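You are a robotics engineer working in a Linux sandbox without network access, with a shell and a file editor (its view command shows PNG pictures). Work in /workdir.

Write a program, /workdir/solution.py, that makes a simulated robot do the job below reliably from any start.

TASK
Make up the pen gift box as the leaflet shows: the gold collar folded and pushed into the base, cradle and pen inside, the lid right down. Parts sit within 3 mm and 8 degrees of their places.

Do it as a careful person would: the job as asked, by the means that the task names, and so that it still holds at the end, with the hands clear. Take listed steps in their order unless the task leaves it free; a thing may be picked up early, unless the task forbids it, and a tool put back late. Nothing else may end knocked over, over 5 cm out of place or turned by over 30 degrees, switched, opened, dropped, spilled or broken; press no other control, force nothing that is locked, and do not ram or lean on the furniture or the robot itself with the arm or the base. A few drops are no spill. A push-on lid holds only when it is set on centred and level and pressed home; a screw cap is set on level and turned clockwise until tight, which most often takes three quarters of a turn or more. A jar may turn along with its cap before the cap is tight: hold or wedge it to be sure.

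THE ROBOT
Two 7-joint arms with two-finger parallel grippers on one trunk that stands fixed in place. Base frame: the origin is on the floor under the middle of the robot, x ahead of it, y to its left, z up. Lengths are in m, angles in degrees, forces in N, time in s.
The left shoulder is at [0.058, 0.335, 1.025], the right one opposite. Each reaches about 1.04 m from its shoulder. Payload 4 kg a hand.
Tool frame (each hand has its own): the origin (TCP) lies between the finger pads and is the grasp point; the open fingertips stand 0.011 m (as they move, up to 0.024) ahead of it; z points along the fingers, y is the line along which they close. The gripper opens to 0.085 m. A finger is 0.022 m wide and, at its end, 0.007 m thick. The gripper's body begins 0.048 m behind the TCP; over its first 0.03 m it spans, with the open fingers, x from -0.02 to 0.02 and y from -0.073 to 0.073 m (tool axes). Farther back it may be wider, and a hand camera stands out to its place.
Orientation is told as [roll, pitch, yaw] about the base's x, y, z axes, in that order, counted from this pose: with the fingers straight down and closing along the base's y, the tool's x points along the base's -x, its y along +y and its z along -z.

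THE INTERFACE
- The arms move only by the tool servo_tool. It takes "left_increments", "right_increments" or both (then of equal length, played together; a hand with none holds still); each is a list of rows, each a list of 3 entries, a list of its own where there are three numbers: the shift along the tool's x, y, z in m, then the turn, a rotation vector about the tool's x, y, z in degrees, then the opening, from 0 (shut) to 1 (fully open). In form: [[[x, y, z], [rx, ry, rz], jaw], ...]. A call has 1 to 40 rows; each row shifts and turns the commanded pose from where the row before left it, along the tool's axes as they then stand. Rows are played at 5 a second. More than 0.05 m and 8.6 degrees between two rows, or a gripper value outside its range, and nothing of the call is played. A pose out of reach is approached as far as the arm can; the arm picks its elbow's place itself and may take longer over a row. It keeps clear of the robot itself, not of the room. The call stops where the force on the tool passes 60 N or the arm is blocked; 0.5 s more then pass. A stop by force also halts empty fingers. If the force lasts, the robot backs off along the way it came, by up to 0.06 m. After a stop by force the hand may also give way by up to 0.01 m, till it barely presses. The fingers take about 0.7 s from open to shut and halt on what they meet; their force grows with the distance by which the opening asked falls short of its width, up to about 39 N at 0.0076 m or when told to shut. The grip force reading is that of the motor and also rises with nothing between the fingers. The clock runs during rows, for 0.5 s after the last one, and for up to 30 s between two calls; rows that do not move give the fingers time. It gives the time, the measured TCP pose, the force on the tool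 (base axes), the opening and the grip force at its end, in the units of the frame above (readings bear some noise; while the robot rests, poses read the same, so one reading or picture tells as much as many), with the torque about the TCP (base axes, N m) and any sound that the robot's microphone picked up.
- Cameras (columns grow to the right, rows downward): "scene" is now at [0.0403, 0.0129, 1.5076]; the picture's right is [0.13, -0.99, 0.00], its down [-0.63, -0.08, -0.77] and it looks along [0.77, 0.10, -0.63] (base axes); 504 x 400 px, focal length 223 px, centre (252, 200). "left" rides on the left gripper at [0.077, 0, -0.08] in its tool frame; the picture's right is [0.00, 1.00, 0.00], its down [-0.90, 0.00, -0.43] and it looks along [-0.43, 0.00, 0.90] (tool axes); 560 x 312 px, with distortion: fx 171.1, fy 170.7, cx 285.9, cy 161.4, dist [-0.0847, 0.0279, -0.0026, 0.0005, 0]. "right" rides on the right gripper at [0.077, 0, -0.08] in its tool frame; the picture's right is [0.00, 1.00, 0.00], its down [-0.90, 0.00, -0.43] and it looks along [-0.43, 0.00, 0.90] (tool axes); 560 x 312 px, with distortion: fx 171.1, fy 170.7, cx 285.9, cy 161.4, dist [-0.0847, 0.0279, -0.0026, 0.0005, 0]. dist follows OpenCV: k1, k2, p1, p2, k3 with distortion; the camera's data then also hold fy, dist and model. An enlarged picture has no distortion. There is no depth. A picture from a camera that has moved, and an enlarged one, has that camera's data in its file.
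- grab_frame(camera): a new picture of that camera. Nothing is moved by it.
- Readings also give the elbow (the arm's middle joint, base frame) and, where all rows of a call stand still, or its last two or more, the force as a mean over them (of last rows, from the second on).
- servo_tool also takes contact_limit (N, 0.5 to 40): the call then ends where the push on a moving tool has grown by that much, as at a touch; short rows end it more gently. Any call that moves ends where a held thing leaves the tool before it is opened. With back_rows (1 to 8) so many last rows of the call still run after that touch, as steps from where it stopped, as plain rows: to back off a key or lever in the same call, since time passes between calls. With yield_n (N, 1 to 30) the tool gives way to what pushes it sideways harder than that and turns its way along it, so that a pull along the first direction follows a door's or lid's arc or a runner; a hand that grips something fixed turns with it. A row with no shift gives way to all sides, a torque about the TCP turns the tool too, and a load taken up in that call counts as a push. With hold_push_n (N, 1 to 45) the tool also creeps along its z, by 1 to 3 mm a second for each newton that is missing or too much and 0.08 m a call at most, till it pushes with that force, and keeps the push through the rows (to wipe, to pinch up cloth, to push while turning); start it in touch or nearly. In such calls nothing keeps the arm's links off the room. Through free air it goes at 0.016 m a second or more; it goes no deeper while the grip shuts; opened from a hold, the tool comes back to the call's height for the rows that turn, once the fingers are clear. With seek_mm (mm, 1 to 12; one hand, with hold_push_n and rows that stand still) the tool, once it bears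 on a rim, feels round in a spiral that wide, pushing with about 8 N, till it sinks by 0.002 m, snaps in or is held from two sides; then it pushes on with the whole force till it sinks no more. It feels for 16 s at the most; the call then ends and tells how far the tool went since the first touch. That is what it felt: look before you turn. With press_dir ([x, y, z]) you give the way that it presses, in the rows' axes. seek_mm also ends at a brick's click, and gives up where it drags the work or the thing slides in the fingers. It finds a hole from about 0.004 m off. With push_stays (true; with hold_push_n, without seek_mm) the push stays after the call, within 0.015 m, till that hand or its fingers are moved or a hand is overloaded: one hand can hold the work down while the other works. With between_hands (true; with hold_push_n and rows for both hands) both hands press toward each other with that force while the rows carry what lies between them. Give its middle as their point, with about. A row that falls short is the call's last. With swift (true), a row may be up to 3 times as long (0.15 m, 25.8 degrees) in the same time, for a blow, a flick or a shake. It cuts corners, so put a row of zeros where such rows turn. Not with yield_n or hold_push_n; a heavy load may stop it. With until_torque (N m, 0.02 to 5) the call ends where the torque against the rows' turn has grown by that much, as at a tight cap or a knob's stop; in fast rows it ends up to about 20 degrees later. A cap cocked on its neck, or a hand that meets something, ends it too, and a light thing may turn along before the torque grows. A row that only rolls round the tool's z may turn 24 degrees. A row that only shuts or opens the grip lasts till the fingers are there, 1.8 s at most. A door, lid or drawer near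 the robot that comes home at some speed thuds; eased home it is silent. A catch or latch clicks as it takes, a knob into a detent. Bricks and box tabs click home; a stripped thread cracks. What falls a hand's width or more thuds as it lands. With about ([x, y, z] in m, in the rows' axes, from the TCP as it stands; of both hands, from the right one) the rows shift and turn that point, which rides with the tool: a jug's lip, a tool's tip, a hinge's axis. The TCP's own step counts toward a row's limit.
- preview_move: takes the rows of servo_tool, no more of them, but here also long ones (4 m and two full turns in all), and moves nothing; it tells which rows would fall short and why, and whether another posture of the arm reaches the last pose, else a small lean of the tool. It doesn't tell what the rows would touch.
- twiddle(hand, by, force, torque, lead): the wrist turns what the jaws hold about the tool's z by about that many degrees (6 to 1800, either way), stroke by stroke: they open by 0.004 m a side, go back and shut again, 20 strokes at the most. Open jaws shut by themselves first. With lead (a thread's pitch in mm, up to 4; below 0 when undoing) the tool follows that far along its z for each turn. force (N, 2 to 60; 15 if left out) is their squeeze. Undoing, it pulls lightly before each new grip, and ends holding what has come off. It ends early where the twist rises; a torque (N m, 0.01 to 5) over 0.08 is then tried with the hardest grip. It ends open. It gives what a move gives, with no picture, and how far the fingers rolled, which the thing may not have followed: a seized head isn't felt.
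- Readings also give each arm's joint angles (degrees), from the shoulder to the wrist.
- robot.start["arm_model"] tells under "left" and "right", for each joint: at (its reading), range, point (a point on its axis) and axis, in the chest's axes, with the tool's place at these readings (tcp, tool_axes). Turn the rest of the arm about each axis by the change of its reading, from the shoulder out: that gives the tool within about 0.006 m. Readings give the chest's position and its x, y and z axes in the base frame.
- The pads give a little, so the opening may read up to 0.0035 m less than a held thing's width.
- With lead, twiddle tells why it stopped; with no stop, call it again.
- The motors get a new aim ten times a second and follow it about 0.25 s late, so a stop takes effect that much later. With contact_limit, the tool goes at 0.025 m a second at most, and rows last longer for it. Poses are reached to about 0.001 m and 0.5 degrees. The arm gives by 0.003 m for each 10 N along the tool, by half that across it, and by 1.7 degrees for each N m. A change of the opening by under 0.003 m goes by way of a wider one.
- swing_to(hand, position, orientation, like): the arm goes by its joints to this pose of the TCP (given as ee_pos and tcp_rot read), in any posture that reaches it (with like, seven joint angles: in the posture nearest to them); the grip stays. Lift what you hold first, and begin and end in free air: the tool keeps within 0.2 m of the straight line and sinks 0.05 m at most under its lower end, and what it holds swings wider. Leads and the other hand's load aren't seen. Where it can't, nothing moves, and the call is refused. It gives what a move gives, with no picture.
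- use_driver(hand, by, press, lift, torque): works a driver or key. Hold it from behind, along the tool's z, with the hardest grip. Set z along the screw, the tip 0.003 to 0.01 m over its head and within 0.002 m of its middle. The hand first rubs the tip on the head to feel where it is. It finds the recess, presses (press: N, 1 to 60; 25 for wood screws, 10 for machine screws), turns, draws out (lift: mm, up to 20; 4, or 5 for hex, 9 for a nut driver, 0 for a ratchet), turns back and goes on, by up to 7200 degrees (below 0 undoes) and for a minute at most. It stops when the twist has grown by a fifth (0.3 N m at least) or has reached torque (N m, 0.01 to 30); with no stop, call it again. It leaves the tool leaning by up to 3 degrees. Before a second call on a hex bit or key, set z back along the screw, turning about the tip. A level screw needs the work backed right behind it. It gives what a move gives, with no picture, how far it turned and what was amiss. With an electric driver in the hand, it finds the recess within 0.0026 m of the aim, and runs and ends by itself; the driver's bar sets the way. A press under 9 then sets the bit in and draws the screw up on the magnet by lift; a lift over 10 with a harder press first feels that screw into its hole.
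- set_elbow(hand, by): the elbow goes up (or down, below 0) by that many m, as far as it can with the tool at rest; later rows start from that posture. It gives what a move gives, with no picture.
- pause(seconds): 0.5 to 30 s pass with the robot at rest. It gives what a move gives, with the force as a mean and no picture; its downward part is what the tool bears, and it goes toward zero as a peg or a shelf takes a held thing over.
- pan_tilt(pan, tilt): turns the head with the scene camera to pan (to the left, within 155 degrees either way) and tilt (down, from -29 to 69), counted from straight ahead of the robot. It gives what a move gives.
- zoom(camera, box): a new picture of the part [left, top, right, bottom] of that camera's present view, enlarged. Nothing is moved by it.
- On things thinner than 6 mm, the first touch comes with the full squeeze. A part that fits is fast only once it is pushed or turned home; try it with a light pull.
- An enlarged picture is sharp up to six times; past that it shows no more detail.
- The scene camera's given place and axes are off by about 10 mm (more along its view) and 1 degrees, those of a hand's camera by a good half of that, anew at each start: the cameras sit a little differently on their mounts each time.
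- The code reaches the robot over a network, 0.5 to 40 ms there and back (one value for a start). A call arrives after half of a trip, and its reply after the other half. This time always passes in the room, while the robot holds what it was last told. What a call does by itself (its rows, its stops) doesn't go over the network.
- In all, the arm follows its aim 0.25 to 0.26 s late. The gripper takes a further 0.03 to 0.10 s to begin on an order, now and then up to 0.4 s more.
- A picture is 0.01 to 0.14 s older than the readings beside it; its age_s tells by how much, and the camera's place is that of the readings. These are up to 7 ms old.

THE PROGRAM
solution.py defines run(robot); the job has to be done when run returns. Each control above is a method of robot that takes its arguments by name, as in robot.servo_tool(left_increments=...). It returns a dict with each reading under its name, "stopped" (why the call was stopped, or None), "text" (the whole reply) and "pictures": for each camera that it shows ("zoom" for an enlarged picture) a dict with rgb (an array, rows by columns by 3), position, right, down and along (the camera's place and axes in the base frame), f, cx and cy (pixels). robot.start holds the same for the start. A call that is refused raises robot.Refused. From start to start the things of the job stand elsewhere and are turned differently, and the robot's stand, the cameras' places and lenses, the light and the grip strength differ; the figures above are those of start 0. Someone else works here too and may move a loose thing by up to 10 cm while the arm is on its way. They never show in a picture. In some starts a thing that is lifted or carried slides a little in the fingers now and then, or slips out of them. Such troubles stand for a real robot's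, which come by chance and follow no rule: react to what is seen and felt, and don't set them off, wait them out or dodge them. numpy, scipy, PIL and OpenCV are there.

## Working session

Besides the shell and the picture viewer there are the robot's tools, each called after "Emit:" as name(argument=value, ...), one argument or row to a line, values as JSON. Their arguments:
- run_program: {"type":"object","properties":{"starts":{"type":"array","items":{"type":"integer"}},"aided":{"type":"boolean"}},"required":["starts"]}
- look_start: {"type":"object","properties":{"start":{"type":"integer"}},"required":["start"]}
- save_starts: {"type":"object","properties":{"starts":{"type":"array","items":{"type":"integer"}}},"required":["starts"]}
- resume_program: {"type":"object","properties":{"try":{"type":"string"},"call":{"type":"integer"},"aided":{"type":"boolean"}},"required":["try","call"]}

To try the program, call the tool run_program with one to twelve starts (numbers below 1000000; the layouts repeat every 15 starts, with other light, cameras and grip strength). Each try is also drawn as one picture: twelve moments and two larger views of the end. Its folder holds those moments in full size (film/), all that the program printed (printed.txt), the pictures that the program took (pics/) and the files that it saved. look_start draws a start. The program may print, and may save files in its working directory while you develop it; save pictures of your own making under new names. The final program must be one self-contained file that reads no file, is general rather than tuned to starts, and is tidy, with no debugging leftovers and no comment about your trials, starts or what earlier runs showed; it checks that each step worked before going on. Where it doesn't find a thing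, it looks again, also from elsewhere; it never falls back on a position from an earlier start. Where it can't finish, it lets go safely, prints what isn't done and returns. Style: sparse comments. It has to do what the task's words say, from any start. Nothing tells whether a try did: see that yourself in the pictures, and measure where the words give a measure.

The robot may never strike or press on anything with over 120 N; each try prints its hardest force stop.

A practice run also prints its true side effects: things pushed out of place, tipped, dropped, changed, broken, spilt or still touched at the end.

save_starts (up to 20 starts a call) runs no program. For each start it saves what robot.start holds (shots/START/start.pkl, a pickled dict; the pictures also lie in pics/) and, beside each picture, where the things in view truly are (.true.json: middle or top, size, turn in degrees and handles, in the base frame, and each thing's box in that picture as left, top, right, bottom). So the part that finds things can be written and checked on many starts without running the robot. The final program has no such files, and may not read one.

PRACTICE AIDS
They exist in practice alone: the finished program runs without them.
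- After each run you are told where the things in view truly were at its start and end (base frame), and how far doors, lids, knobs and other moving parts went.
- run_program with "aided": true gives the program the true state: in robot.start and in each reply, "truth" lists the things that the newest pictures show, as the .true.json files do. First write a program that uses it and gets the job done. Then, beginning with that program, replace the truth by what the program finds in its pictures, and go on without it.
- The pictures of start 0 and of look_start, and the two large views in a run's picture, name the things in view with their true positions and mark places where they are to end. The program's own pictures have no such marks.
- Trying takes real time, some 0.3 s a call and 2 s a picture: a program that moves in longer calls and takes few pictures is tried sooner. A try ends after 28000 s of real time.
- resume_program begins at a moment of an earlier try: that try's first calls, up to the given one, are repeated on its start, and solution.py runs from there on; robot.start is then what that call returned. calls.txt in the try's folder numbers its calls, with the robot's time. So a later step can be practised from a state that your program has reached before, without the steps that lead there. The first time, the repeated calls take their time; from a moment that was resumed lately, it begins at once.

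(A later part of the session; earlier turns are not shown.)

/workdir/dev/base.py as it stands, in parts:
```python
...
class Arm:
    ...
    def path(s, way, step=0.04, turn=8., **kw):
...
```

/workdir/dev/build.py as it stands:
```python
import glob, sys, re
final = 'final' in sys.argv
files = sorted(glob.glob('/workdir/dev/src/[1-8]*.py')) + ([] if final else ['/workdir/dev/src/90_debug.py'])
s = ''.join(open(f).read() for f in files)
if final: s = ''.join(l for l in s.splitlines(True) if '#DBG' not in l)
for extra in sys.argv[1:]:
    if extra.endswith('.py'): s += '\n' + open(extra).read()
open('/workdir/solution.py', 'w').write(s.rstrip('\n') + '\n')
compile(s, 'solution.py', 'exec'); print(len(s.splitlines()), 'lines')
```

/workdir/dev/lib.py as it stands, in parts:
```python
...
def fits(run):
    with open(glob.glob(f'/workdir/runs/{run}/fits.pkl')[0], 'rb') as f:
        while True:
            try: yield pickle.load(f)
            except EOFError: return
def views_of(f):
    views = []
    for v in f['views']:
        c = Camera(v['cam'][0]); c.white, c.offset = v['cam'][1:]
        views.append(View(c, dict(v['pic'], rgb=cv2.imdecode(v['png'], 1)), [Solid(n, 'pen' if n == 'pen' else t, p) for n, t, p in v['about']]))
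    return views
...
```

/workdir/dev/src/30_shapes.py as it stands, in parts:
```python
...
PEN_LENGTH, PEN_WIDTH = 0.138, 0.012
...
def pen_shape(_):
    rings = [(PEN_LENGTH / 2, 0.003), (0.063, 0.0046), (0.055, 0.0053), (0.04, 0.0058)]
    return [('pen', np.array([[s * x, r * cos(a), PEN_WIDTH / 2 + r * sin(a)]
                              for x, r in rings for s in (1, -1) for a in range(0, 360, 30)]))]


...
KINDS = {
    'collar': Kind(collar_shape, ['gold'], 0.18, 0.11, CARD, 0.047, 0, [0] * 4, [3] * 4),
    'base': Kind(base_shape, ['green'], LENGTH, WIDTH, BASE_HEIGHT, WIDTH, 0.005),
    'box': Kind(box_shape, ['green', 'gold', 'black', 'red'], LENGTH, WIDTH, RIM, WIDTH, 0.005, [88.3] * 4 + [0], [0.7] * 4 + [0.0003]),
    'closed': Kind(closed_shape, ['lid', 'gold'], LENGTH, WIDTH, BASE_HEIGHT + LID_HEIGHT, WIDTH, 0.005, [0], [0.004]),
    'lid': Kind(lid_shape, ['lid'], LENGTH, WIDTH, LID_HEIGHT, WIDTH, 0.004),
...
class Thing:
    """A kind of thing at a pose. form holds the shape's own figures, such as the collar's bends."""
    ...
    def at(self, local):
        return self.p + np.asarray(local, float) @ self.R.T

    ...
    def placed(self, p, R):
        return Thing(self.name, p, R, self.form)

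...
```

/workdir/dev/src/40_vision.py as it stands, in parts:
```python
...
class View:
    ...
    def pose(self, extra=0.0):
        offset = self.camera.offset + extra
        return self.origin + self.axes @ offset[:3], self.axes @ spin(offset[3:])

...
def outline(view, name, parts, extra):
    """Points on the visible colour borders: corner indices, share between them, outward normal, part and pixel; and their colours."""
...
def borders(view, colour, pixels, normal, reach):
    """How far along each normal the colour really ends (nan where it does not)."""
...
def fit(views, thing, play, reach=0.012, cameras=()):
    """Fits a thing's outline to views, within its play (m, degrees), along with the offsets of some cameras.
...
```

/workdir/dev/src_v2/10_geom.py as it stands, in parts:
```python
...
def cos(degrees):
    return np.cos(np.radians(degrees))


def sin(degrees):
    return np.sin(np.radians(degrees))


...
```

```bash
cd /workdir; cat > /tmp/a.py <<'EOF'
import sys; sys.path.insert(0, '/workdir')
from dev.lib import *
for run in ['023_start2','023_start4','026_start1','026_start3','026_start5','026_start6']:
    for f in fits(run):
        t = Thing(*f['thing'])
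        if t.name=='pen' and f['views'][-1]['cam'][0]!='scene' and len(f['views'])==2:
            v = views_of(f)[-1]
            o = f['truth']['lacquer pen']
            # slide along the line of sight to the true height
            org = v.pose()[0]; c = t.at([0,0,0.006]); ztrue = o['centre'][2]
            t2 = t.placed(t.p + (c-org)*(ztrue-c[2])/(c-org)[2], t.R)
            parts = t2.parts(); m, col = outline(v, 'pen', parts, 0.0)
            g = np.full(len(m), np.nan)
            for k in set(col): g[col==k] = borders(v, k, m[col==k,6:], m[col==k,3:5], 4)
            P = parts[0][1]; pts = P[m[:,0].astype(int)]*(1-m[:,2:3])+P[m[:,1].astype(int)]*m[:,2:3]
            x = np.abs(((pts-t2.p)@t2.R)[:,0])*1e3; mm = g*((pts-org)@v.pose()[1][:,2])/v.f*1e3
            print(run, f['n'], f['tag'].ljust(6), [round(float(np.nanmean(mm[(x>=a)&(x<b)])),2) if np.isfinite(mm[(x>=a)&(x<b)]).any() else None for a,b in ((0,15),(15,30),(30,45),(45,55),(55,63),(63,68),(68,70))])
EOF
python3 /tmp/a.py 2>&1 | grep -v Warn
```

```text
023_start2 51        [-0.11, -0.66, -0.47, -0.16, -0.11, -0.27, -0.69]
023_start2 53 held   [0.4, 0.44, 0.17, -0.16, -0.02, 0.19, 0.23]
023_start2 54 held   [0.44, 0.52, 0.25, -0.11, 0.07, 0.4, 0.44]
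023_start2 58 packed [0.35, 0.35, 0.33, 0.37, 0.16, -0.04, -0.68]
023_start2 70 packed [0.26, 0.13, 0.17, 0.25, 0.03, -0.04, -0.4]
023_start4 54        [-0.15, -0.07, 0.0, -0.03, -0.03, 0.3, 0.03]
023_start4 56 held   [0.41, 0.38, 0.41, 0.46, 0.37, 0.56, 0.74]
023_start4 57 held   [0.4, 0.34, 0.34, 0.32, 0.16, 0.52, 0.74]
023_start4 61 packed [0.26, 0.31, 0.23, 0.19, 0.04, -0.0, -0.34]
026_start1 37        [-0.16, -0.11, -0.16, -0.13, -0.17, -0.01, -0.46]
026_start1 39 held   [None, 0.36, 0.18, 0.31, 0.33, 0.92, 0.96]
026_start1 40 held   [None, 0.3, 0.07, 0.23, 0.26, 0.81, 1.44]
026_start1 44 packed [-0.06, -0.15, -0.12, -0.12, -0.23, -0.32, -0.76]
026_start1 48        [0.19, 0.18, 0.23, 0.07, -0.08, -0.33, -0.61]
026_start1 50 held   [0.14, 0.15, 0.15, 0.04, 0.05, 0.24, 0.74]
026_start1 51 held   [0.13, 0.2, 0.21, 0.16, 0.05, 0.25, 0.72]
026_start1 55 packed [0.17, 0.11, 0.19, 0.13, -0.07, -0.3, -1.2]
026_start3 44        [-0.26, -0.1, 0.05, -0.33, -0.24, 0.01, 0.26]
026_start3 46 held   [0.42, 0.49, 0.46, 0.18, 0.17, 0.28, 0.25]
026_start3 47 held   [0.55, 0.44, 0.44, 0.13, -0.03, 0.35, 0.38]
026_start3 51 packed [0.27, 0.23, 0.22, 0.16, 0.14, 0.14, -0.82]
026_start5 38        [-0.25, -0.14, -0.12, -0.11, -0.13, -0.09, -0.01]
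026_start5 40 held   [0.4, 0.42, 0.32, 0.13, 0.09, -0.2, 0.56]
026_start5 41 held   [0.36, 0.43, 0.33, 0.09, 0.07, -0.16, 0.18]
026_start5 45 packed [0.45, 0.4, 0.41, 0.23, 0.16, 0.04, -0.81]
026_start6 42        [-0.14, -0.15, -0.21, -0.28, -0.2, -0.04, -0.37]
026_start6 46        [-0.19, -0.17, -0.24, -0.25, -0.27, -0.09, -0.45]
026_start6 48 held   [0.46, 0.42, 0.32, -0.02, -0.36, -0.31, -1.14]
026_start6 49 held   [0.47, 0.51, 0.38, 0.2, 0.12, -0.38, -1.33]
026_start6 53 packed [0.4, 0.37, 0.35, 0.29, 0.18, 0.03, -0.62]
```

```bash
cd /workdir; python3 - <<'EOF'
import sys; sys.path.insert(0,'/workdir')
from dev.ed import F
with F('30') as f:
    f.sub("def pen_shape(_):", "def rest_shape", '''def pen_shape(form):
    """The form holds how much thicker the pen looks, which depends on what lies behind it."""
    rings = np.array([(PEN_LENGTH / 2, 0.003), (0.063, 0.0046), (0.055, 0.0053), (0.04, 0.0058)]) + [0, form[0]]
    return [('pen', np.array([[s * x, r * cos(a), PEN_WIDTH / 2 + r * sin(a)]
                              for x, r in rings for s in (1, -1) for a in range(0, 360, 30)]))]


''')
    f.rep("PEN_WIDTH, PEN_WIDTH, PEN_WIDTH, -0.0005),", "PEN_WIDTH, PEN_WIDTH, PEN_WIDTH, -0.0005, [0], [0.0005]),")
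with F('50') as f:
    f.rep("        roll = 0 if guess.name == 'pen' else 0.8\n", "        roll, form = 0.8 * (guess.name != 'pen'), guess.kind.play\n")
    f.rep("[0.004, 0.0006, 0.002, roll, 2, 0.8], 0.008)", "[0.004, 0.0006, 0.002, roll, 2, 0.8, *form], 0.008)")
    f.rep("2 * roll, 8, 4], 0.014)", "2 * roll, 8, 4, *form], 0.014)")
with F('60') as f:
    f.rep("[0.003, 0.001, 0.0004, 0, 1, 1], 0.005)", "[0.003, 0.001, 0.0004, 0, 1, 1, *KINDS[name].play], 0.005)")
with F('90') as f:
    f.rep("(1e3 if key == 'closed' else 1)", "(1e3 if key in ('closed', 'pen') else 1)")
EOF
cat > /tmp/a.py <<'EOF'
import sys; sys.path.insert(0, '/workdir')
from dev.lib import *
for run in ['023_start2','023_start4','026_start1','026_start3','026_start5','026_start6']:
    for f in fits(run):
        if f['thing'][0]=='pen' and len(f['views'])==2:
            t = Thing(*f['thing'][:3])
            play = [0.003, 0.001, 0.0004, 0, 1, 1] if f['tag']=='packed' else f['play']
            g = Thing(*f['guess'][:3])
            n = fit(views_of(f), g, [*play, 0.0005], f['reach'])
            print(run, f['n'], f['tag'].ljust(6), err(t,f).round(1), '->', err(n,f).round(1), np.round(n.matches,2), (n.form*1e3).round(2), np.degrees(n.R[2,0]).round(1))
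EOF
python3 /tmp/a.py; python3 dev/build.py
```

```text
023_start2 51        [-0.8 -0.8  0.2 -0.1] -> [-0.7 -0.8  0.2 -0.1] [0.99 0.83] [0.] -0.3
023_start2 53 held   [ 0.4 -1.   0.4  0.1] -> [ 0.3 -1.2  0.7  0.1] [0.91 0.94] [0.13] 0.7
023_start2 54 held   [ 0.4 -0.8  1.5  0.2] -> [ 0.3 -1.   1.2  0.2] [0.82 0.96] [0.16] 1.0
023_start2 58 packed [-0.2 -1.3  1.5 -0.6] -> [-0.1 -1.   0.5 -0.6] [0.96 0.95] [0.17] -0.1
023_start2 70 packed [ 0.1 -0.5 -0.  -0.6] -> [ 0.1 -0.6 -0.2 -0.6] [0.96 0.97] [0.16] -0.0
023_start4 54        [-0.3 -0.3  1.8  0.2] -> [-0.3 -0.3  1.7  0.2] [0.99 0.97] [0.04] -0.6
023_start4 56 held   [ 0.4 -0.2  1.5  0.3] -> [ 0.5 -0.3  0.4  0.1] [0.82 1.  ] [0.36] -0.1
023_start4 57 held   [-0.1  0.3  2.   0.2] -> [-0.2 -0.3  0.4  0.1] [0.64 0.96] [0.34] -0.1
023_start4 61 packed [0.4 0.6 1.8 0.3] -> [0.5 0.5 0.4 0.3] [0.95 0.86] [-0.03] -0.1
026_start1 37        [-0.7  1.3  0.3 -0.5] -> [-0.6  1.3  0.5 -0.4] [0.95 0.96] [-0.07] -0.6
026_start1 39 held   [ 0.3 -1.4  4.4 -0.1] -> [ 0.2 -1.1 -0.3  0.1] [0.74 0.99] [0.42] -0.2
026_start1 40 held   [-0.6 -1.2  4.3 -0.6] -> [-0.6 -1.2  4.2 -0.6] [0.35 0.95] [0.01] 0.0
026_start1 44 packed [-0.7  1.8  2.   0.4] -> [-0.2  1.2  0.2  0.4] [0.65 0.77] [-0.28] -0.4
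026_start1 48        [-0.8  1.4  1.9  0.6] -> [-0.8  1.5  0.1  0.2] [1.  0.9] [0.34] -0.9
026_start1 50 held   [-0.5  0.5  1.4 -0.2] -> [-0.4  0.5  1.2 -0.3] [0.91 0.97] [0.03] -0.9
026_start1 51 held   [-0.1  0.9  1.3 -0.3] -> [ 0.   1.1  1.2 -0.4] [0.88 0.91] [0.04] -0.5
026_start1 55 packed [-0.5  0.6 -0.4  0.5] -> [-0.4  0.4 -0.7  0.5] [0.98 0.96] [0.04] 0.1
026_start3 44        [ 0.1 -1.3  0.2 -0.2] -> [ 0.  -1.1  0.6 -0.3] [0.92 0.99] [-0.09] 1.0
026_start3 46 held   [-0.5 -0.9  0.8 -0.6] -> [-0.6 -1.1  0.9 -0.6] [0.91 0.99] [0.19] -0.1
026_start3 47 held   [-0.3 -0.8  1.2 -0.5] -> [-0.4 -1.   1.  -0.5] [0.86 1.  ] [0.16] -0.2
026_start3 51 packed [-0.5 -1.5  1.6  0.2] -> [-0.1 -1.1  0.4  0.2] [0.97 0.96] [0.11] -0.1
026_start5 38        [-0.2  0.2  0.9  0.2] -> [-0.3 -0.1  1.2  0.2] [0.99 0.96] [-0.11] 0.2
026_start5 40 held   [-0.8 -1.2  1.1  0.4] -> [-0.6 -0.8  1.1  0.3] [0.96 0.9 ] [0.13] -0.3
026_start5 41 held   [-0.8 -0.4  1.2 -0.1] -> [-0.7 -0.2  0.7 -0.2] [1.   0.93] [0.13] -0.3
026_start5 45 packed [0.6 0.2 0.1 0.3] -> [ 0.7  0.3 -0.8  0.2] [0.96 0.97] [0.27] 0.3
026_start6 42        [-0.6 -1.3 -0.2 -0. ] -> [-0.6 -1.2  0.  -0.1] [1.   0.99] [-0.1] -0.1
026_start6 46        [-0.2 -1.7 -0.  -0.4] -> [-0.2 -1.5  0.3 -0.4] [1.   0.99] [-0.12] -0.0
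026_start6 48 held   [ 0.6 -0.7 -1.2  0.2] -> [ 0.5 -1.2 -1.5  0.1] [0.97 0.94] [0.25] 0.7
026_start6 49 held   [-0.  -1.1 -1.   0.2] -> [-0.2 -1.5 -1.   0. ] [0.86 0.94] [0.3] 1.8
026_start6 53 packed [ 0.1 -1.4  2.3 -0.3] -> [ 0.2 -0.9  0.6 -0.4] [0.96 0.96] [0.19] 0.1
1708 lines
```

Emit:
run_program(
  starts=[0,7,8,9,10,11,12,13,14],
  aided=true,
)

```text
start 0: the program ran to its end; ended at 471 s after 347 calls; force stops 0; side effects: none; picture: runs/027_start0/film.png
truly, at the start (base frame, m): pen box base middle [0.802, 0.118, 0.752], turned 177.0 degrees; gold card collar middle [0.627, 0.102, 0.753], turned -102.0 degrees; velvet pen cradle middle [0.744, 0.383, 0.751], turned 143.0 degrees; lacquer pen middle [0.565, -0.086, 0.746], turned 129.0 degrees; pen box lid middle [0.849, -0.25, 0.75], turned 36.0 degrees; gold card collar front wall middle [0.586, 0.111, 0.753], turned to -0.0 degrees (shut 90.0, open 0.0); gold card collar left wall middle [0.648, 0.198, 0.753], turned to -0.0 degrees (shut 90.0, open 0.0); gold card collar back wall middle [0.668, 0.093, 0.753], turned to -0.0 degrees (shut 90.0, open 0.0); gold card collar right wall middle [0.605, 0.006, 0.753], turned to -0.0 degrees (shut 90.0, open 0.0); pen rest middle [0.65, -0.2, 0.745], turned -90.0 degrees
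truly, at the end (base frame, m): pen box base middle [0.582, -0.286, 0.752], turned 105.0 degrees; gold card collar middle [0.582, -0.286, 0.744], turned -75.0 degrees; velvet pen cradle middle [0.582, -0.286, 0.755], turned 106.0 degrees; lacquer pen middle [0.582, -0.286, 0.767], turned -74.0 degrees; pen box lid middle [0.582, -0.286, 0.774], turned 105.0 degrees; gold card collar right wall middle [0.604, -0.366, 0.76], turned to 90.4 degrees (shut 90.0, open 0.0); gold card collar front wall middle [0.558, -0.293, 0.76], turned to 89.1 degrees (shut 90.0, open 0.0); gold card collar back wall middle [0.607, -0.28, 0.76], turned to 88.8 degrees (shut 90.0, open 0.0); gold card collar left wall middle [0.561, -0.206, 0.76], turned to 87.8 degrees (shut 90.0, open 0.0); pen rest middle [0.65, -0.2, 0.745], turned -90.0 degrees
truly, parts that move: gold card collar front wall turns from 90 (shut) to 0 (open) degrees: -0 at the start, -0 to 89.2 on the way, 89.1 at the end; gold card collar left wall turns from 90 (shut) to 0 (open) degrees: -0 at the start, -4.2 to 88.2 on the way, 87.8 at the end; gold card collar back wall turns from 90 (shut) to 0 (open) degrees: -0 at the start, -0.6 to 89 on the way, 88.8 at the end; gold card collar right wall turns from 90 (shut) to 0 (open) degrees: -0 at the start, -3.9 to 96.9 on the way, 90.4 at the end
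The gift box is made up.

start 7: the program ran to its end; ended at 600 s after 422 calls; force stops 0; side effects: pb pen on the floor; picture: runs/027_start7/film.png
truly, at the start (base frame, m): pen box base middle [0.783, 0.039, 0.752], turned -86.0 degrees; gold card collar middle [0.637, -0.064, 0.753], turned -80.0 degrees; velvet pen cradle middle [0.756, 0.229, 0.751], turned -119.0 degrees; lacquer pen middle [0.594, -0.321, 0.749], turned -17.0 degrees; pen box lid middle [0.843, -0.19, 0.75], turned -99.0 degrees; pen rest middle [0.634, -0.32, 0.745], turned -82.0 degrees; gold card collar right wall middle [0.655, -0.161, 0.753], turned to -0.0 degrees (shut 90.0, open 0.0); gold card collar left wall middle [0.62, 0.033, 0.753], turned to -0.0 degrees (shut 90.0, open 0.0); gold card collar front wall middle [0.596, -0.071, 0.753], turned to -0.0 degrees (shut 90.0, open 0.0); gold card collar back wall middle [0.679, -0.056, 0.753], turned to -0.0 degrees (shut 90.0, open 0.0)
truly, at the end (base frame, m): pen box base middle [0.591, 0.162, 0.752], turned -92.0 degrees; gold card collar middle [0.591, 0.161, 0.744], turned -92.0 degrees; velvet pen cradle middle [0.584, 0.159, 0.783], turned 82.0 degrees; lacquer pen middle [0.44, 0.249, 0.006], turned 67.0 degrees; pen box lid middle [0.843, -0.19, 0.75], turned -99.0 degrees; pen rest middle [0.634, -0.32, 0.745], turned -82.0 degrees; gold card collar left wall middle [0.594, 0.244, 0.76], turned to 87.8 degrees (shut 90.0, open 0.0); gold card collar front wall middle [0.565, 0.162, 0.76], turned to 87.6 degrees (shut 90.0, open 0.0); gold card collar back wall middle [0.617, 0.16, 0.76], turned to 88.1 degrees (shut 90.0, open 0.0)
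truly, parts that move: gold card collar right wall turns from 90 (shut) to 0 (open) degrees: -0 at the start, -4.6 to 89.6 on the way, 88.8 at the end; gold card collar left wall turns from 90 (shut) to 0 (open) degrees: -0 at the start, -4 to 96.1 on the way, 87.8 at the end; gold card collar front wall turns from 90 (shut) to 0 (open) degrees: -0 at the start, -0 to 87.9 on the way, 87.6 at the end; gold card collar back wall turns from 90 (shut) to 0 (open) degrees: -0 at the start, -0 to 89.1 on the way, 88.1 at the end
collar: stopped in row 5 (left hand): the held thing left the tool; the commanded pose is now the measured one
cradle: stopped in row 3 (left hand): the held thing left the tool; the commanded pose is now the measured one
pen: the pen is not in its place
pen: the pen is nowhere to be seen
pen: the pen is nowhere to be seen
pen: the pen is nowhere to be seen
pen: the pen is nowhere to be seen
Not done: pen, lid

start 8: the program ran to its end; ended at 443 s after 326 calls; force stops 0; side effects: none; picture: runs/027_start8/film.png
truly, at the start (base frame, m): pen box base middle [0.752, -0.098, 0.752], turned -95.0 degrees; gold card collar middle [0.636, -0.107, 0.753], turned -99.0 degrees; velvet pen cradle middle [0.67, 0.209, 0.751], turned -86.0 degrees; lacquer pen middle [0.71, -0.32, 0.746], turned 76.0 degrees; pen box lid middle [0.821, -0.39, 0.75], turned 94.0 degrees; gold card collar left wall middle [0.651, -0.009, 0.753], turned to -0.0 degrees (shut 90.0, open 0.0); pen rest middle [0.65, -0.3, 0.745], turned -90.0 degrees; gold card collar front wall middle [0.595, -0.101, 0.753], turned to -0.0 degrees (shut 90.0, open 0.0); gold card collar right wall middle [0.621, -0.205, 0.753], turned to -0.0 degrees (shut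 90.0, open 0.0); gold card collar back wall middle [0.677, -0.113, 0.753], turned to -0.0 degrees (shut 90.0, open 0.0)
truly, at the end (base frame, m): pen box base middle [0.585, 0.105, 0.752], turned -91.0 degrees; gold card collar middle [0.585, 0.106, 0.744], turned -91.0 degrees; velvet pen cradle middle [0.584, 0.105, 0.755], turned -91.0 degrees; lacquer pen middle [0.584, 0.106, 0.767], turned 89.0 degrees; pen box lid middle [0.585, 0.106, 0.774], turned -91.0 degrees; pen rest middle [0.65, -0.3, 0.745], turned -90.0 degrees; gold card collar left wall middle [0.587, 0.188, 0.76], turned to 89.0 degrees (shut 90.0, open 0.0)
truly, parts that move: gold card collar left wall turns from 90 (shut) to 0 (open) degrees: -0 at the start, -4.1 to 89 on the way, 89 at the end; gold card collar front wall turns from 90 (shut) to 0 (open) degrees: -0 at the start, -0 to 90.1 on the way, 89.9 at the end; gold card collar right wall turns from 90 (shut) to 0 (open) degrees: -0 at the start, -3.6 to 100.6 on the way, 89.2 at the end; gold card collar back wall turns from 90 (shut) to 0 (open) degrees: -0 at the start, -0.7 to 88.2 on the way, 88 at the end
The gift box is made up.

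start 9: the program ran to its end; ended at 457 s after 329 calls; force stops 0; side effects: none; picture: runs/027_start9/film.png
truly, at the start (base frame, m): pen box base middle [0.82, -0.001, 0.752], turned 59.0 degrees; gold card collar middle [0.665, 0.096, 0.753], turned -103.0 degrees; velvet pen cradle middle [0.786, 0.313, 0.751], turned 30.0 degrees; lacquer pen middle [0.609, -0.125, 0.75], turned -170.0 degrees; pen box lid middle [0.781, -0.239, 0.75], turned 72.0 degrees; pen rest middle [0.635, -0.108, 0.745], turned -91.0 degrees; gold card collar front wall middle [0.624, 0.106, 0.753], turned to -0.0 degrees (shut 90.0, open 0.0); gold card collar left wall middle [0.688, 0.192, 0.753], turned to -0.0 degrees (shut 90.0, open 0.0); gold card collar right wall middle [0.642, 0.0, 0.753], turned to -0.0 degrees (shut 90.0, open 0.0); gold card collar back wall middle [0.706, 0.086, 0.753], turned to -0.0 degrees (shut 90.0, open 0.0)
truly, at the end (base frame, m): pen box base middle [0.584, 0.24, 0.752], turned 75.0 degrees; gold card collar middle [0.584, 0.24, 0.744], turned -105.0 degrees; velvet pen cradle middle [0.583, 0.24, 0.755], turned -105.0 degrees; lacquer pen middle [0.583, 0.239, 0.767], turned 75.0 degrees; pen box lid middle [0.585, 0.241, 0.774], turned 75.0 degrees; gold card collar left wall middle [0.606, 0.32, 0.76], turned to 87.2 degrees (shut 90.0, open 0.0); gold card collar front wall middle [0.56, 0.247, 0.76], turned to 89.7 degrees (shut 90.0, open 0.0); gold card collar back wall middle [0.609, 0.233, 0.76], turned to 88.3 degrees (shut 90.0, open 0.0); gold card collar right wall middle [0.563, 0.161, 0.76], turned to 91.7 degrees (shut 90.0, open 0.0)
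truly, parts that move: gold card collar front wall turns from 90 (shut) to 0 (open) degrees: -0 at the start, -0 to 89.9 on the way, 89.7 at the end; gold card collar left wall turns from 90 (shut) to 0 (open) degrees: -0 at the start, -4.6 to 87.9 on the way, 87.2 at the end; gold card collar right wall turns from 90 (shut) to 0 (open) degrees: -0 at the start, -4 to 97.2 on the way, 91.7 at the end; gold card collar back wall turns from 90 (shut) to 0 (open) degrees: -0 at the start, -0.6 to 88.6 on the way, 88.3 at the end
The gift box is made up.

start 10: the program ran to its end; ended at 482 s after 359 calls; force stops 0; side effects: none; picture: runs/027_start10/film.png
truly, at the start (base frame, m): pen box base middle [0.839, 0.035, 0.752], turned 93.0 degrees; gold card collar middle [0.667, 0.004, 0.753], turned -80.0 degrees; velvet pen cradle middle [0.628, 0.212, 0.751], turned 38.0 degrees; lacquer pen middle [0.608, -0.293, 0.746], turned -47.0 degrees; pen box lid middle [0.788, -0.258, 0.75], turned 150.0 degrees; gold card collar left wall middle [0.65, 0.101, 0.753], turned to -0.0 degrees (shut 90.0, open 0.0); pen rest middle [0.65, -0.2, 0.745], turned -90.0 degrees; gold card collar front wall middle [0.626, -0.004, 0.753], turned to -0.0 degrees (shut 90.0, open 0.0); gold card collar right wall middle [0.685, -0.093, 0.753], turned to -0.0 degrees (shut 90.0, open 0.0); gold card collar back wall middle [0.708, 0.011, 0.753], turned to -0.0 degrees (shut 90.0, open 0.0)
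truly, at the end (base frame, m): pen box base middle [0.573, -0.133, 0.752], turned 91.0 degrees; gold card collar middle [0.573, -0.132, 0.744], turned -89.0 degrees; velvet pen cradle middle [0.573, -0.132, 0.755], turned -89.0 degrees; lacquer pen middle [0.573, -0.131, 0.767], turned 91.0 degrees; pen box lid middle [0.572, -0.133, 0.774], turned -89.0 degrees; gold card collar right wall middle [0.574, -0.215, 0.76], turned to 87.1 degrees (shut 90.0, open 0.0); pen rest middle [0.65, -0.2, 0.745], turned -90.0 degrees
truly, parts that move: gold card collar left wall turns from 90 (shut) to 0 (open) degrees: -0 at the start, -4.2 to 96.8 on the way, 91.5 at the end; gold card collar front wall turns from 90 (shut) to 0 (open) degrees: -0 at the start, -0 to 88.6 on the way, 88.1 at the end; gold card collar right wall turns from 90 (shut) to 0 (open) degrees: -0 at the start, -4.5 to 88 on the way, 87.1 at the end; gold card collar back wall turns from 90 (shut) to 0 (open) degrees: -0 at the start, -0 to 90 on the way, 89.8 at the end
The gift box is made up.

start 11: the program ran to its end; ended at 419 s after 315 calls; force stops 0; side effects: none; picture: runs/027_start11/film.png
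truly, at the start (base frame, m): pen box base middle [0.81, 0.165, 0.752], turned 12.0 degrees; gold card collar middle [0.626, 0.116, 0.753], turned -110.0 degrees; velvet pen cradle middle [0.741, 0.269, 0.751], turned -179.0 degrees; lacquer pen middle [0.623, -0.018, 0.746], turned 10.0 degrees; pen box lid middle [0.759, -0.014, 0.75], turned 76.0 degrees; pen rest middle [0.65, -0.15, 0.745], turned -90.0 degrees; gold card collar right wall middle [0.593, 0.023, 0.753], turned to -0.0 degrees (shut 90.0, open 0.0); gold card collar left wall middle [0.659, 0.209, 0.753], turned to -0.0 degrees (shut 90.0, open 0.0); gold card collar front wall middle [0.587, 0.13, 0.753], turned to -0.0 degrees (shut 90.0, open 0.0); gold card collar back wall middle [0.665, 0.102, 0.753], turned to -0.0 degrees (shut 90.0, open 0.0)
truly, at the end (base frame, m): pen box base middle [0.563, -0.149, 0.752], turned -91.0 degrees; gold card collar middle [0.563, -0.149, 0.744], turned -90.0 degrees; velvet pen cradle middle [0.563, -0.15, 0.755], turned 89.0 degrees; lacquer pen middle [0.563, -0.148, 0.767], turned 89.0 degrees; pen box lid middle [0.563, -0.148, 0.774], turned 90.0 degrees; gold card collar right wall middle [0.562, -0.231, 0.76], turned to 90.3 degrees (shut 90.0, open 0.0); gold card collar front wall middle [0.538, -0.149, 0.76], turned to 89.5 degrees (shut 90.0, open 0.0); gold card collar back wall middle [0.589, -0.149, 0.76], turned to 88.5 degrees (shut 90.0, open 0.0)
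truly, parts that move: gold card collar right wall turns from 90 (shut) to 0 (open) degrees: -0 at the start, -3.7 to 101.1 on the way, 90.3 at the end; gold card collar left wall turns from 90 (shut) to 0 (open) degrees: -0 at the start, -4.7 to 87.9 on the way, 87.9 at the end; gold card collar front wall turns from 90 (shut) to 0 (open) degrees: -0 at the start, -0 to 89.6 on the way, 89.5 at the end; gold card collar back wall turns from 90 (shut) to 0 (open) degrees: -0 at the start, -0.2 to 88.7 on the way, 88.5 at the end
The gift box is made up.

start 12: the program ran to its end; ended at 510 s after 358 calls; force stops 0; side effects: none; picture: runs/027_start12/film.png
truly, at the start (base frame, m): pen box base middle [0.816, -0.023, 0.752], turned 159.0 degrees; gold card collar middle [0.604, 0.068, 0.753], turned -83.0 degrees; velvet pen cradle middle [0.82, 0.154, 0.751], turned -38.0 degrees; lacquer pen middle [0.592, -0.17, 0.749], turned 154.0 degrees; pen box lid middle [0.758, -0.244, 0.75], turned -67.0 degrees; gold card collar left wall middle [0.592, 0.166, 0.753], turned to -0.0 degrees (shut 90.0, open 0.0); gold card collar front wall middle [0.563, 0.063, 0.753], turned to -0.0 degrees (shut 90.0, open 0.0); gold card collar back wall middle [0.646, 0.073, 0.753], turned to -0.0 degrees (shut 90.0, open 0.0); gold card collar right wall middle [0.616, -0.03, 0.753], turned to -0.0 degrees (shut 90.0, open 0.0); pen rest middle [0.629, -0.181, 0.745], turned -102.0 degrees
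truly, at the end (base frame, m): pen box base middle [0.7, -0.03, 0.752], turned 90.0 degrees; gold card collar middle [0.699, -0.029, 0.744], turned -90.0 degrees; velvet pen cradle middle [0.7, -0.029, 0.756], turned -90.0 degrees; lacquer pen middle [0.592, -0.17, 0.749], turned 154.0 degrees; pen box lid middle [0.758, -0.244, 0.75], turned -67.0 degrees; pen rest middle [0.629, -0.181, 0.745], turned -102.0 degrees
truly, parts that move: gold card collar left wall turns from 90 (shut) to 0 (open) degrees: -0 at the start, -3.9 to 95.8 on the way, 89.6 at the end; gold card collar front wall turns from 90 (shut) to 0 (open) degrees: -0 at the start, -0 to 91.8 on the way, 90.5 at the end; gold card collar back wall turns from 90 (shut) to 0 (open) degrees: -0 at the start, -0 to 86.5 on the way, 85.2 at the end; gold card collar right wall turns from 90 (shut) to 0 (open) degrees: -0 at the start, -4.8 to 87 on the way, 87 at the end
cradle: the cradle is not in its place
cradle: the cradle does not lie still
cradle: the cradle does not lie still
cradle: the cradle does not lie still
cradle: the cradle does not lie still
Not done: cradle, pen, lid

start 13: the program ran to its end; ended at 436 s after 333 calls; force stops 0; side effects: none; picture: runs/027_start13/film.png
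truly, at the start (base frame, m): pen box base middle [0.833, 0.131, 0.752], turned -118.0 degrees; gold card collar middle [0.613, 0.1, 0.753], turned -70.0 degrees; velvet pen cradle middle [0.68, 0.367, 0.751], turned 81.0 degrees; lacquer pen middle [0.578, -0.132, 0.746], turned -141.0 degrees; pen box lid middle [0.784, -0.208, 0.75], turned -95.0 degrees; gold card collar left wall middle [0.579, 0.192, 0.753], turned to -0.0 degrees (shut 90.0, open 0.0); pen rest middle [0.65, -0.15, 0.745], turned -90.0 degrees; gold card collar front wall middle [0.574, 0.085, 0.753], turned to -0.0 degrees (shut 90.0, open 0.0); gold card collar back wall middle [0.652, 0.114, 0.753], turned to -0.0 degrees (shut 90.0, open 0.0); gold card collar right wall middle [0.648, 0.007, 0.753], turned to -0.0 degrees (shut 90.0, open 0.0)
truly, at the end (base frame, m): pen box base middle [0.578, -0.286, 0.752], turned -75.0 degrees; gold card collar middle [0.578, -0.286, 0.744], turned -75.0 degrees; velvet pen cradle middle [0.577, -0.286, 0.755], turned -75.0 degrees; lacquer pen middle [0.577, -0.285, 0.767], turned -75.0 degrees; pen box lid middle [0.578, -0.286, 0.774], turned -75.0 degrees; gold card collar right wall middle [0.599, -0.366, 0.76], turned to 89.5 degrees (shut 90.0, open 0.0); gold card collar front wall middle [0.553, -0.292, 0.76], turned to 89.3 degrees (shut 90.0, open 0.0); gold card collar back wall middle [0.603, -0.279, 0.76], turned to 88.7 degrees (shut 90.0, open 0.0); gold card collar left wall middle [0.557, -0.206, 0.76], turned to 88.6 degrees (shut 90.0, open 0.0)
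truly, parts that move: gold card collar left wall turns from 90 (shut) to 0 (open) degrees: -0 at the start, -3.9 to 100.4 on the way, 88.6 at the end; gold card collar front wall turns from 90 (shut) to 0 (open) degrees: -0 at the start, -0 to 89.4 on the way, 89.3 at the end; gold card collar back wall turns from 90 (shut) to 0 (open) degrees: -0 at the start, -0 to 88.9 on the way, 88.7 at the end; gold card collar right wall turns from 90 (shut) to 0 (open) degrees: -0 at the start, -4.6 to 89.6 on the way, 89.5 at the end
The gift box is made up.

start 14: the program ran to its end; ended at 433 s after 319 calls; force stops 0; side effects: none; picture: runs/027_start14/film.png
truly, at the start (base frame, m): pen box base middle [0.801, -0.074, 0.752], turned 57.0 degrees; gold card collar middle [0.603, -0.003, 0.753], turned -103.0 degrees; velvet pen cradle middle [0.758, 0.21, 0.751], turned 52.0 degrees; lacquer pen middle [0.592, -0.154, 0.746], turned 13.0 degrees; pen box lid middle [0.872, -0.271, 0.75], turned 23.0 degrees; pen rest middle [0.65, -0.25, 0.745], turned -90.0 degrees; gold card collar left wall middle [0.625, 0.093, 0.753], turned to -0.0 degrees (shut 90.0, open 0.0); gold card collar right wall middle [0.58, -0.1, 0.753], turned to -0.0 degrees (shut 90.0, open 0.0); gold card collar front wall middle [0.562, 0.006, 0.753], turned to -0.0 degrees (shut 90.0, open 0.0); gold card collar back wall middle [0.643, -0.013, 0.753], turned to -0.0 degrees (shut 90.0, open 0.0)
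truly, at the end (base frame, m): pen box base middle [0.577, 0.226, 0.752], turned 90.0 degrees; gold card collar middle [0.577, 0.226, 0.744], turned -90.0 degrees; velvet pen cradle middle [0.577, 0.227, 0.755], turned -90.0 degrees; lacquer pen middle [0.577, 0.225, 0.767], turned -90.0 degrees; pen box lid middle [0.577, 0.226, 0.774], turned 90.0 degrees; gold card collar left wall middle [0.576, 0.308, 0.76], turned to 88.3 degrees (shut 90.0, open 0.0); gold card collar front wall middle [0.551, 0.226, 0.76], turned to 90.0 degrees (shut 90.0, open 0.0); gold card collar back wall middle [0.602, 0.226, 0.76], turned to 88.0 degrees (shut 90.0, open 0.0); pen rest middle [0.65, -0.25, 0.745], turned -90.0 degrees; gold card collar right wall middle [0.577, 0.143, 0.76], turned to 89.9 degrees (shut 90.0, open 0.0)
truly, parts that move: gold card collar left wall turns from 90 (shut) to 0 (open) degrees: -0 at the start, -4.7 to 88.3 on the way, 88.3 at the end; gold card collar right wall turns from 90 (shut) to 0 (open) degrees: -0 at the start, -3.7 to 96.9 on the way, 89.9 at the end; gold card collar front wall turns from 90 (shut) to 0 (open) degrees: -0 at the start, -0 to 90.1 on the way, 90 at the end; gold card collar back wall turns from 90 (shut) to 0 (open) degrees: -0 at the start, -0.7 to 88.2 on the way, 88 at the end
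The gift box is made up.
```

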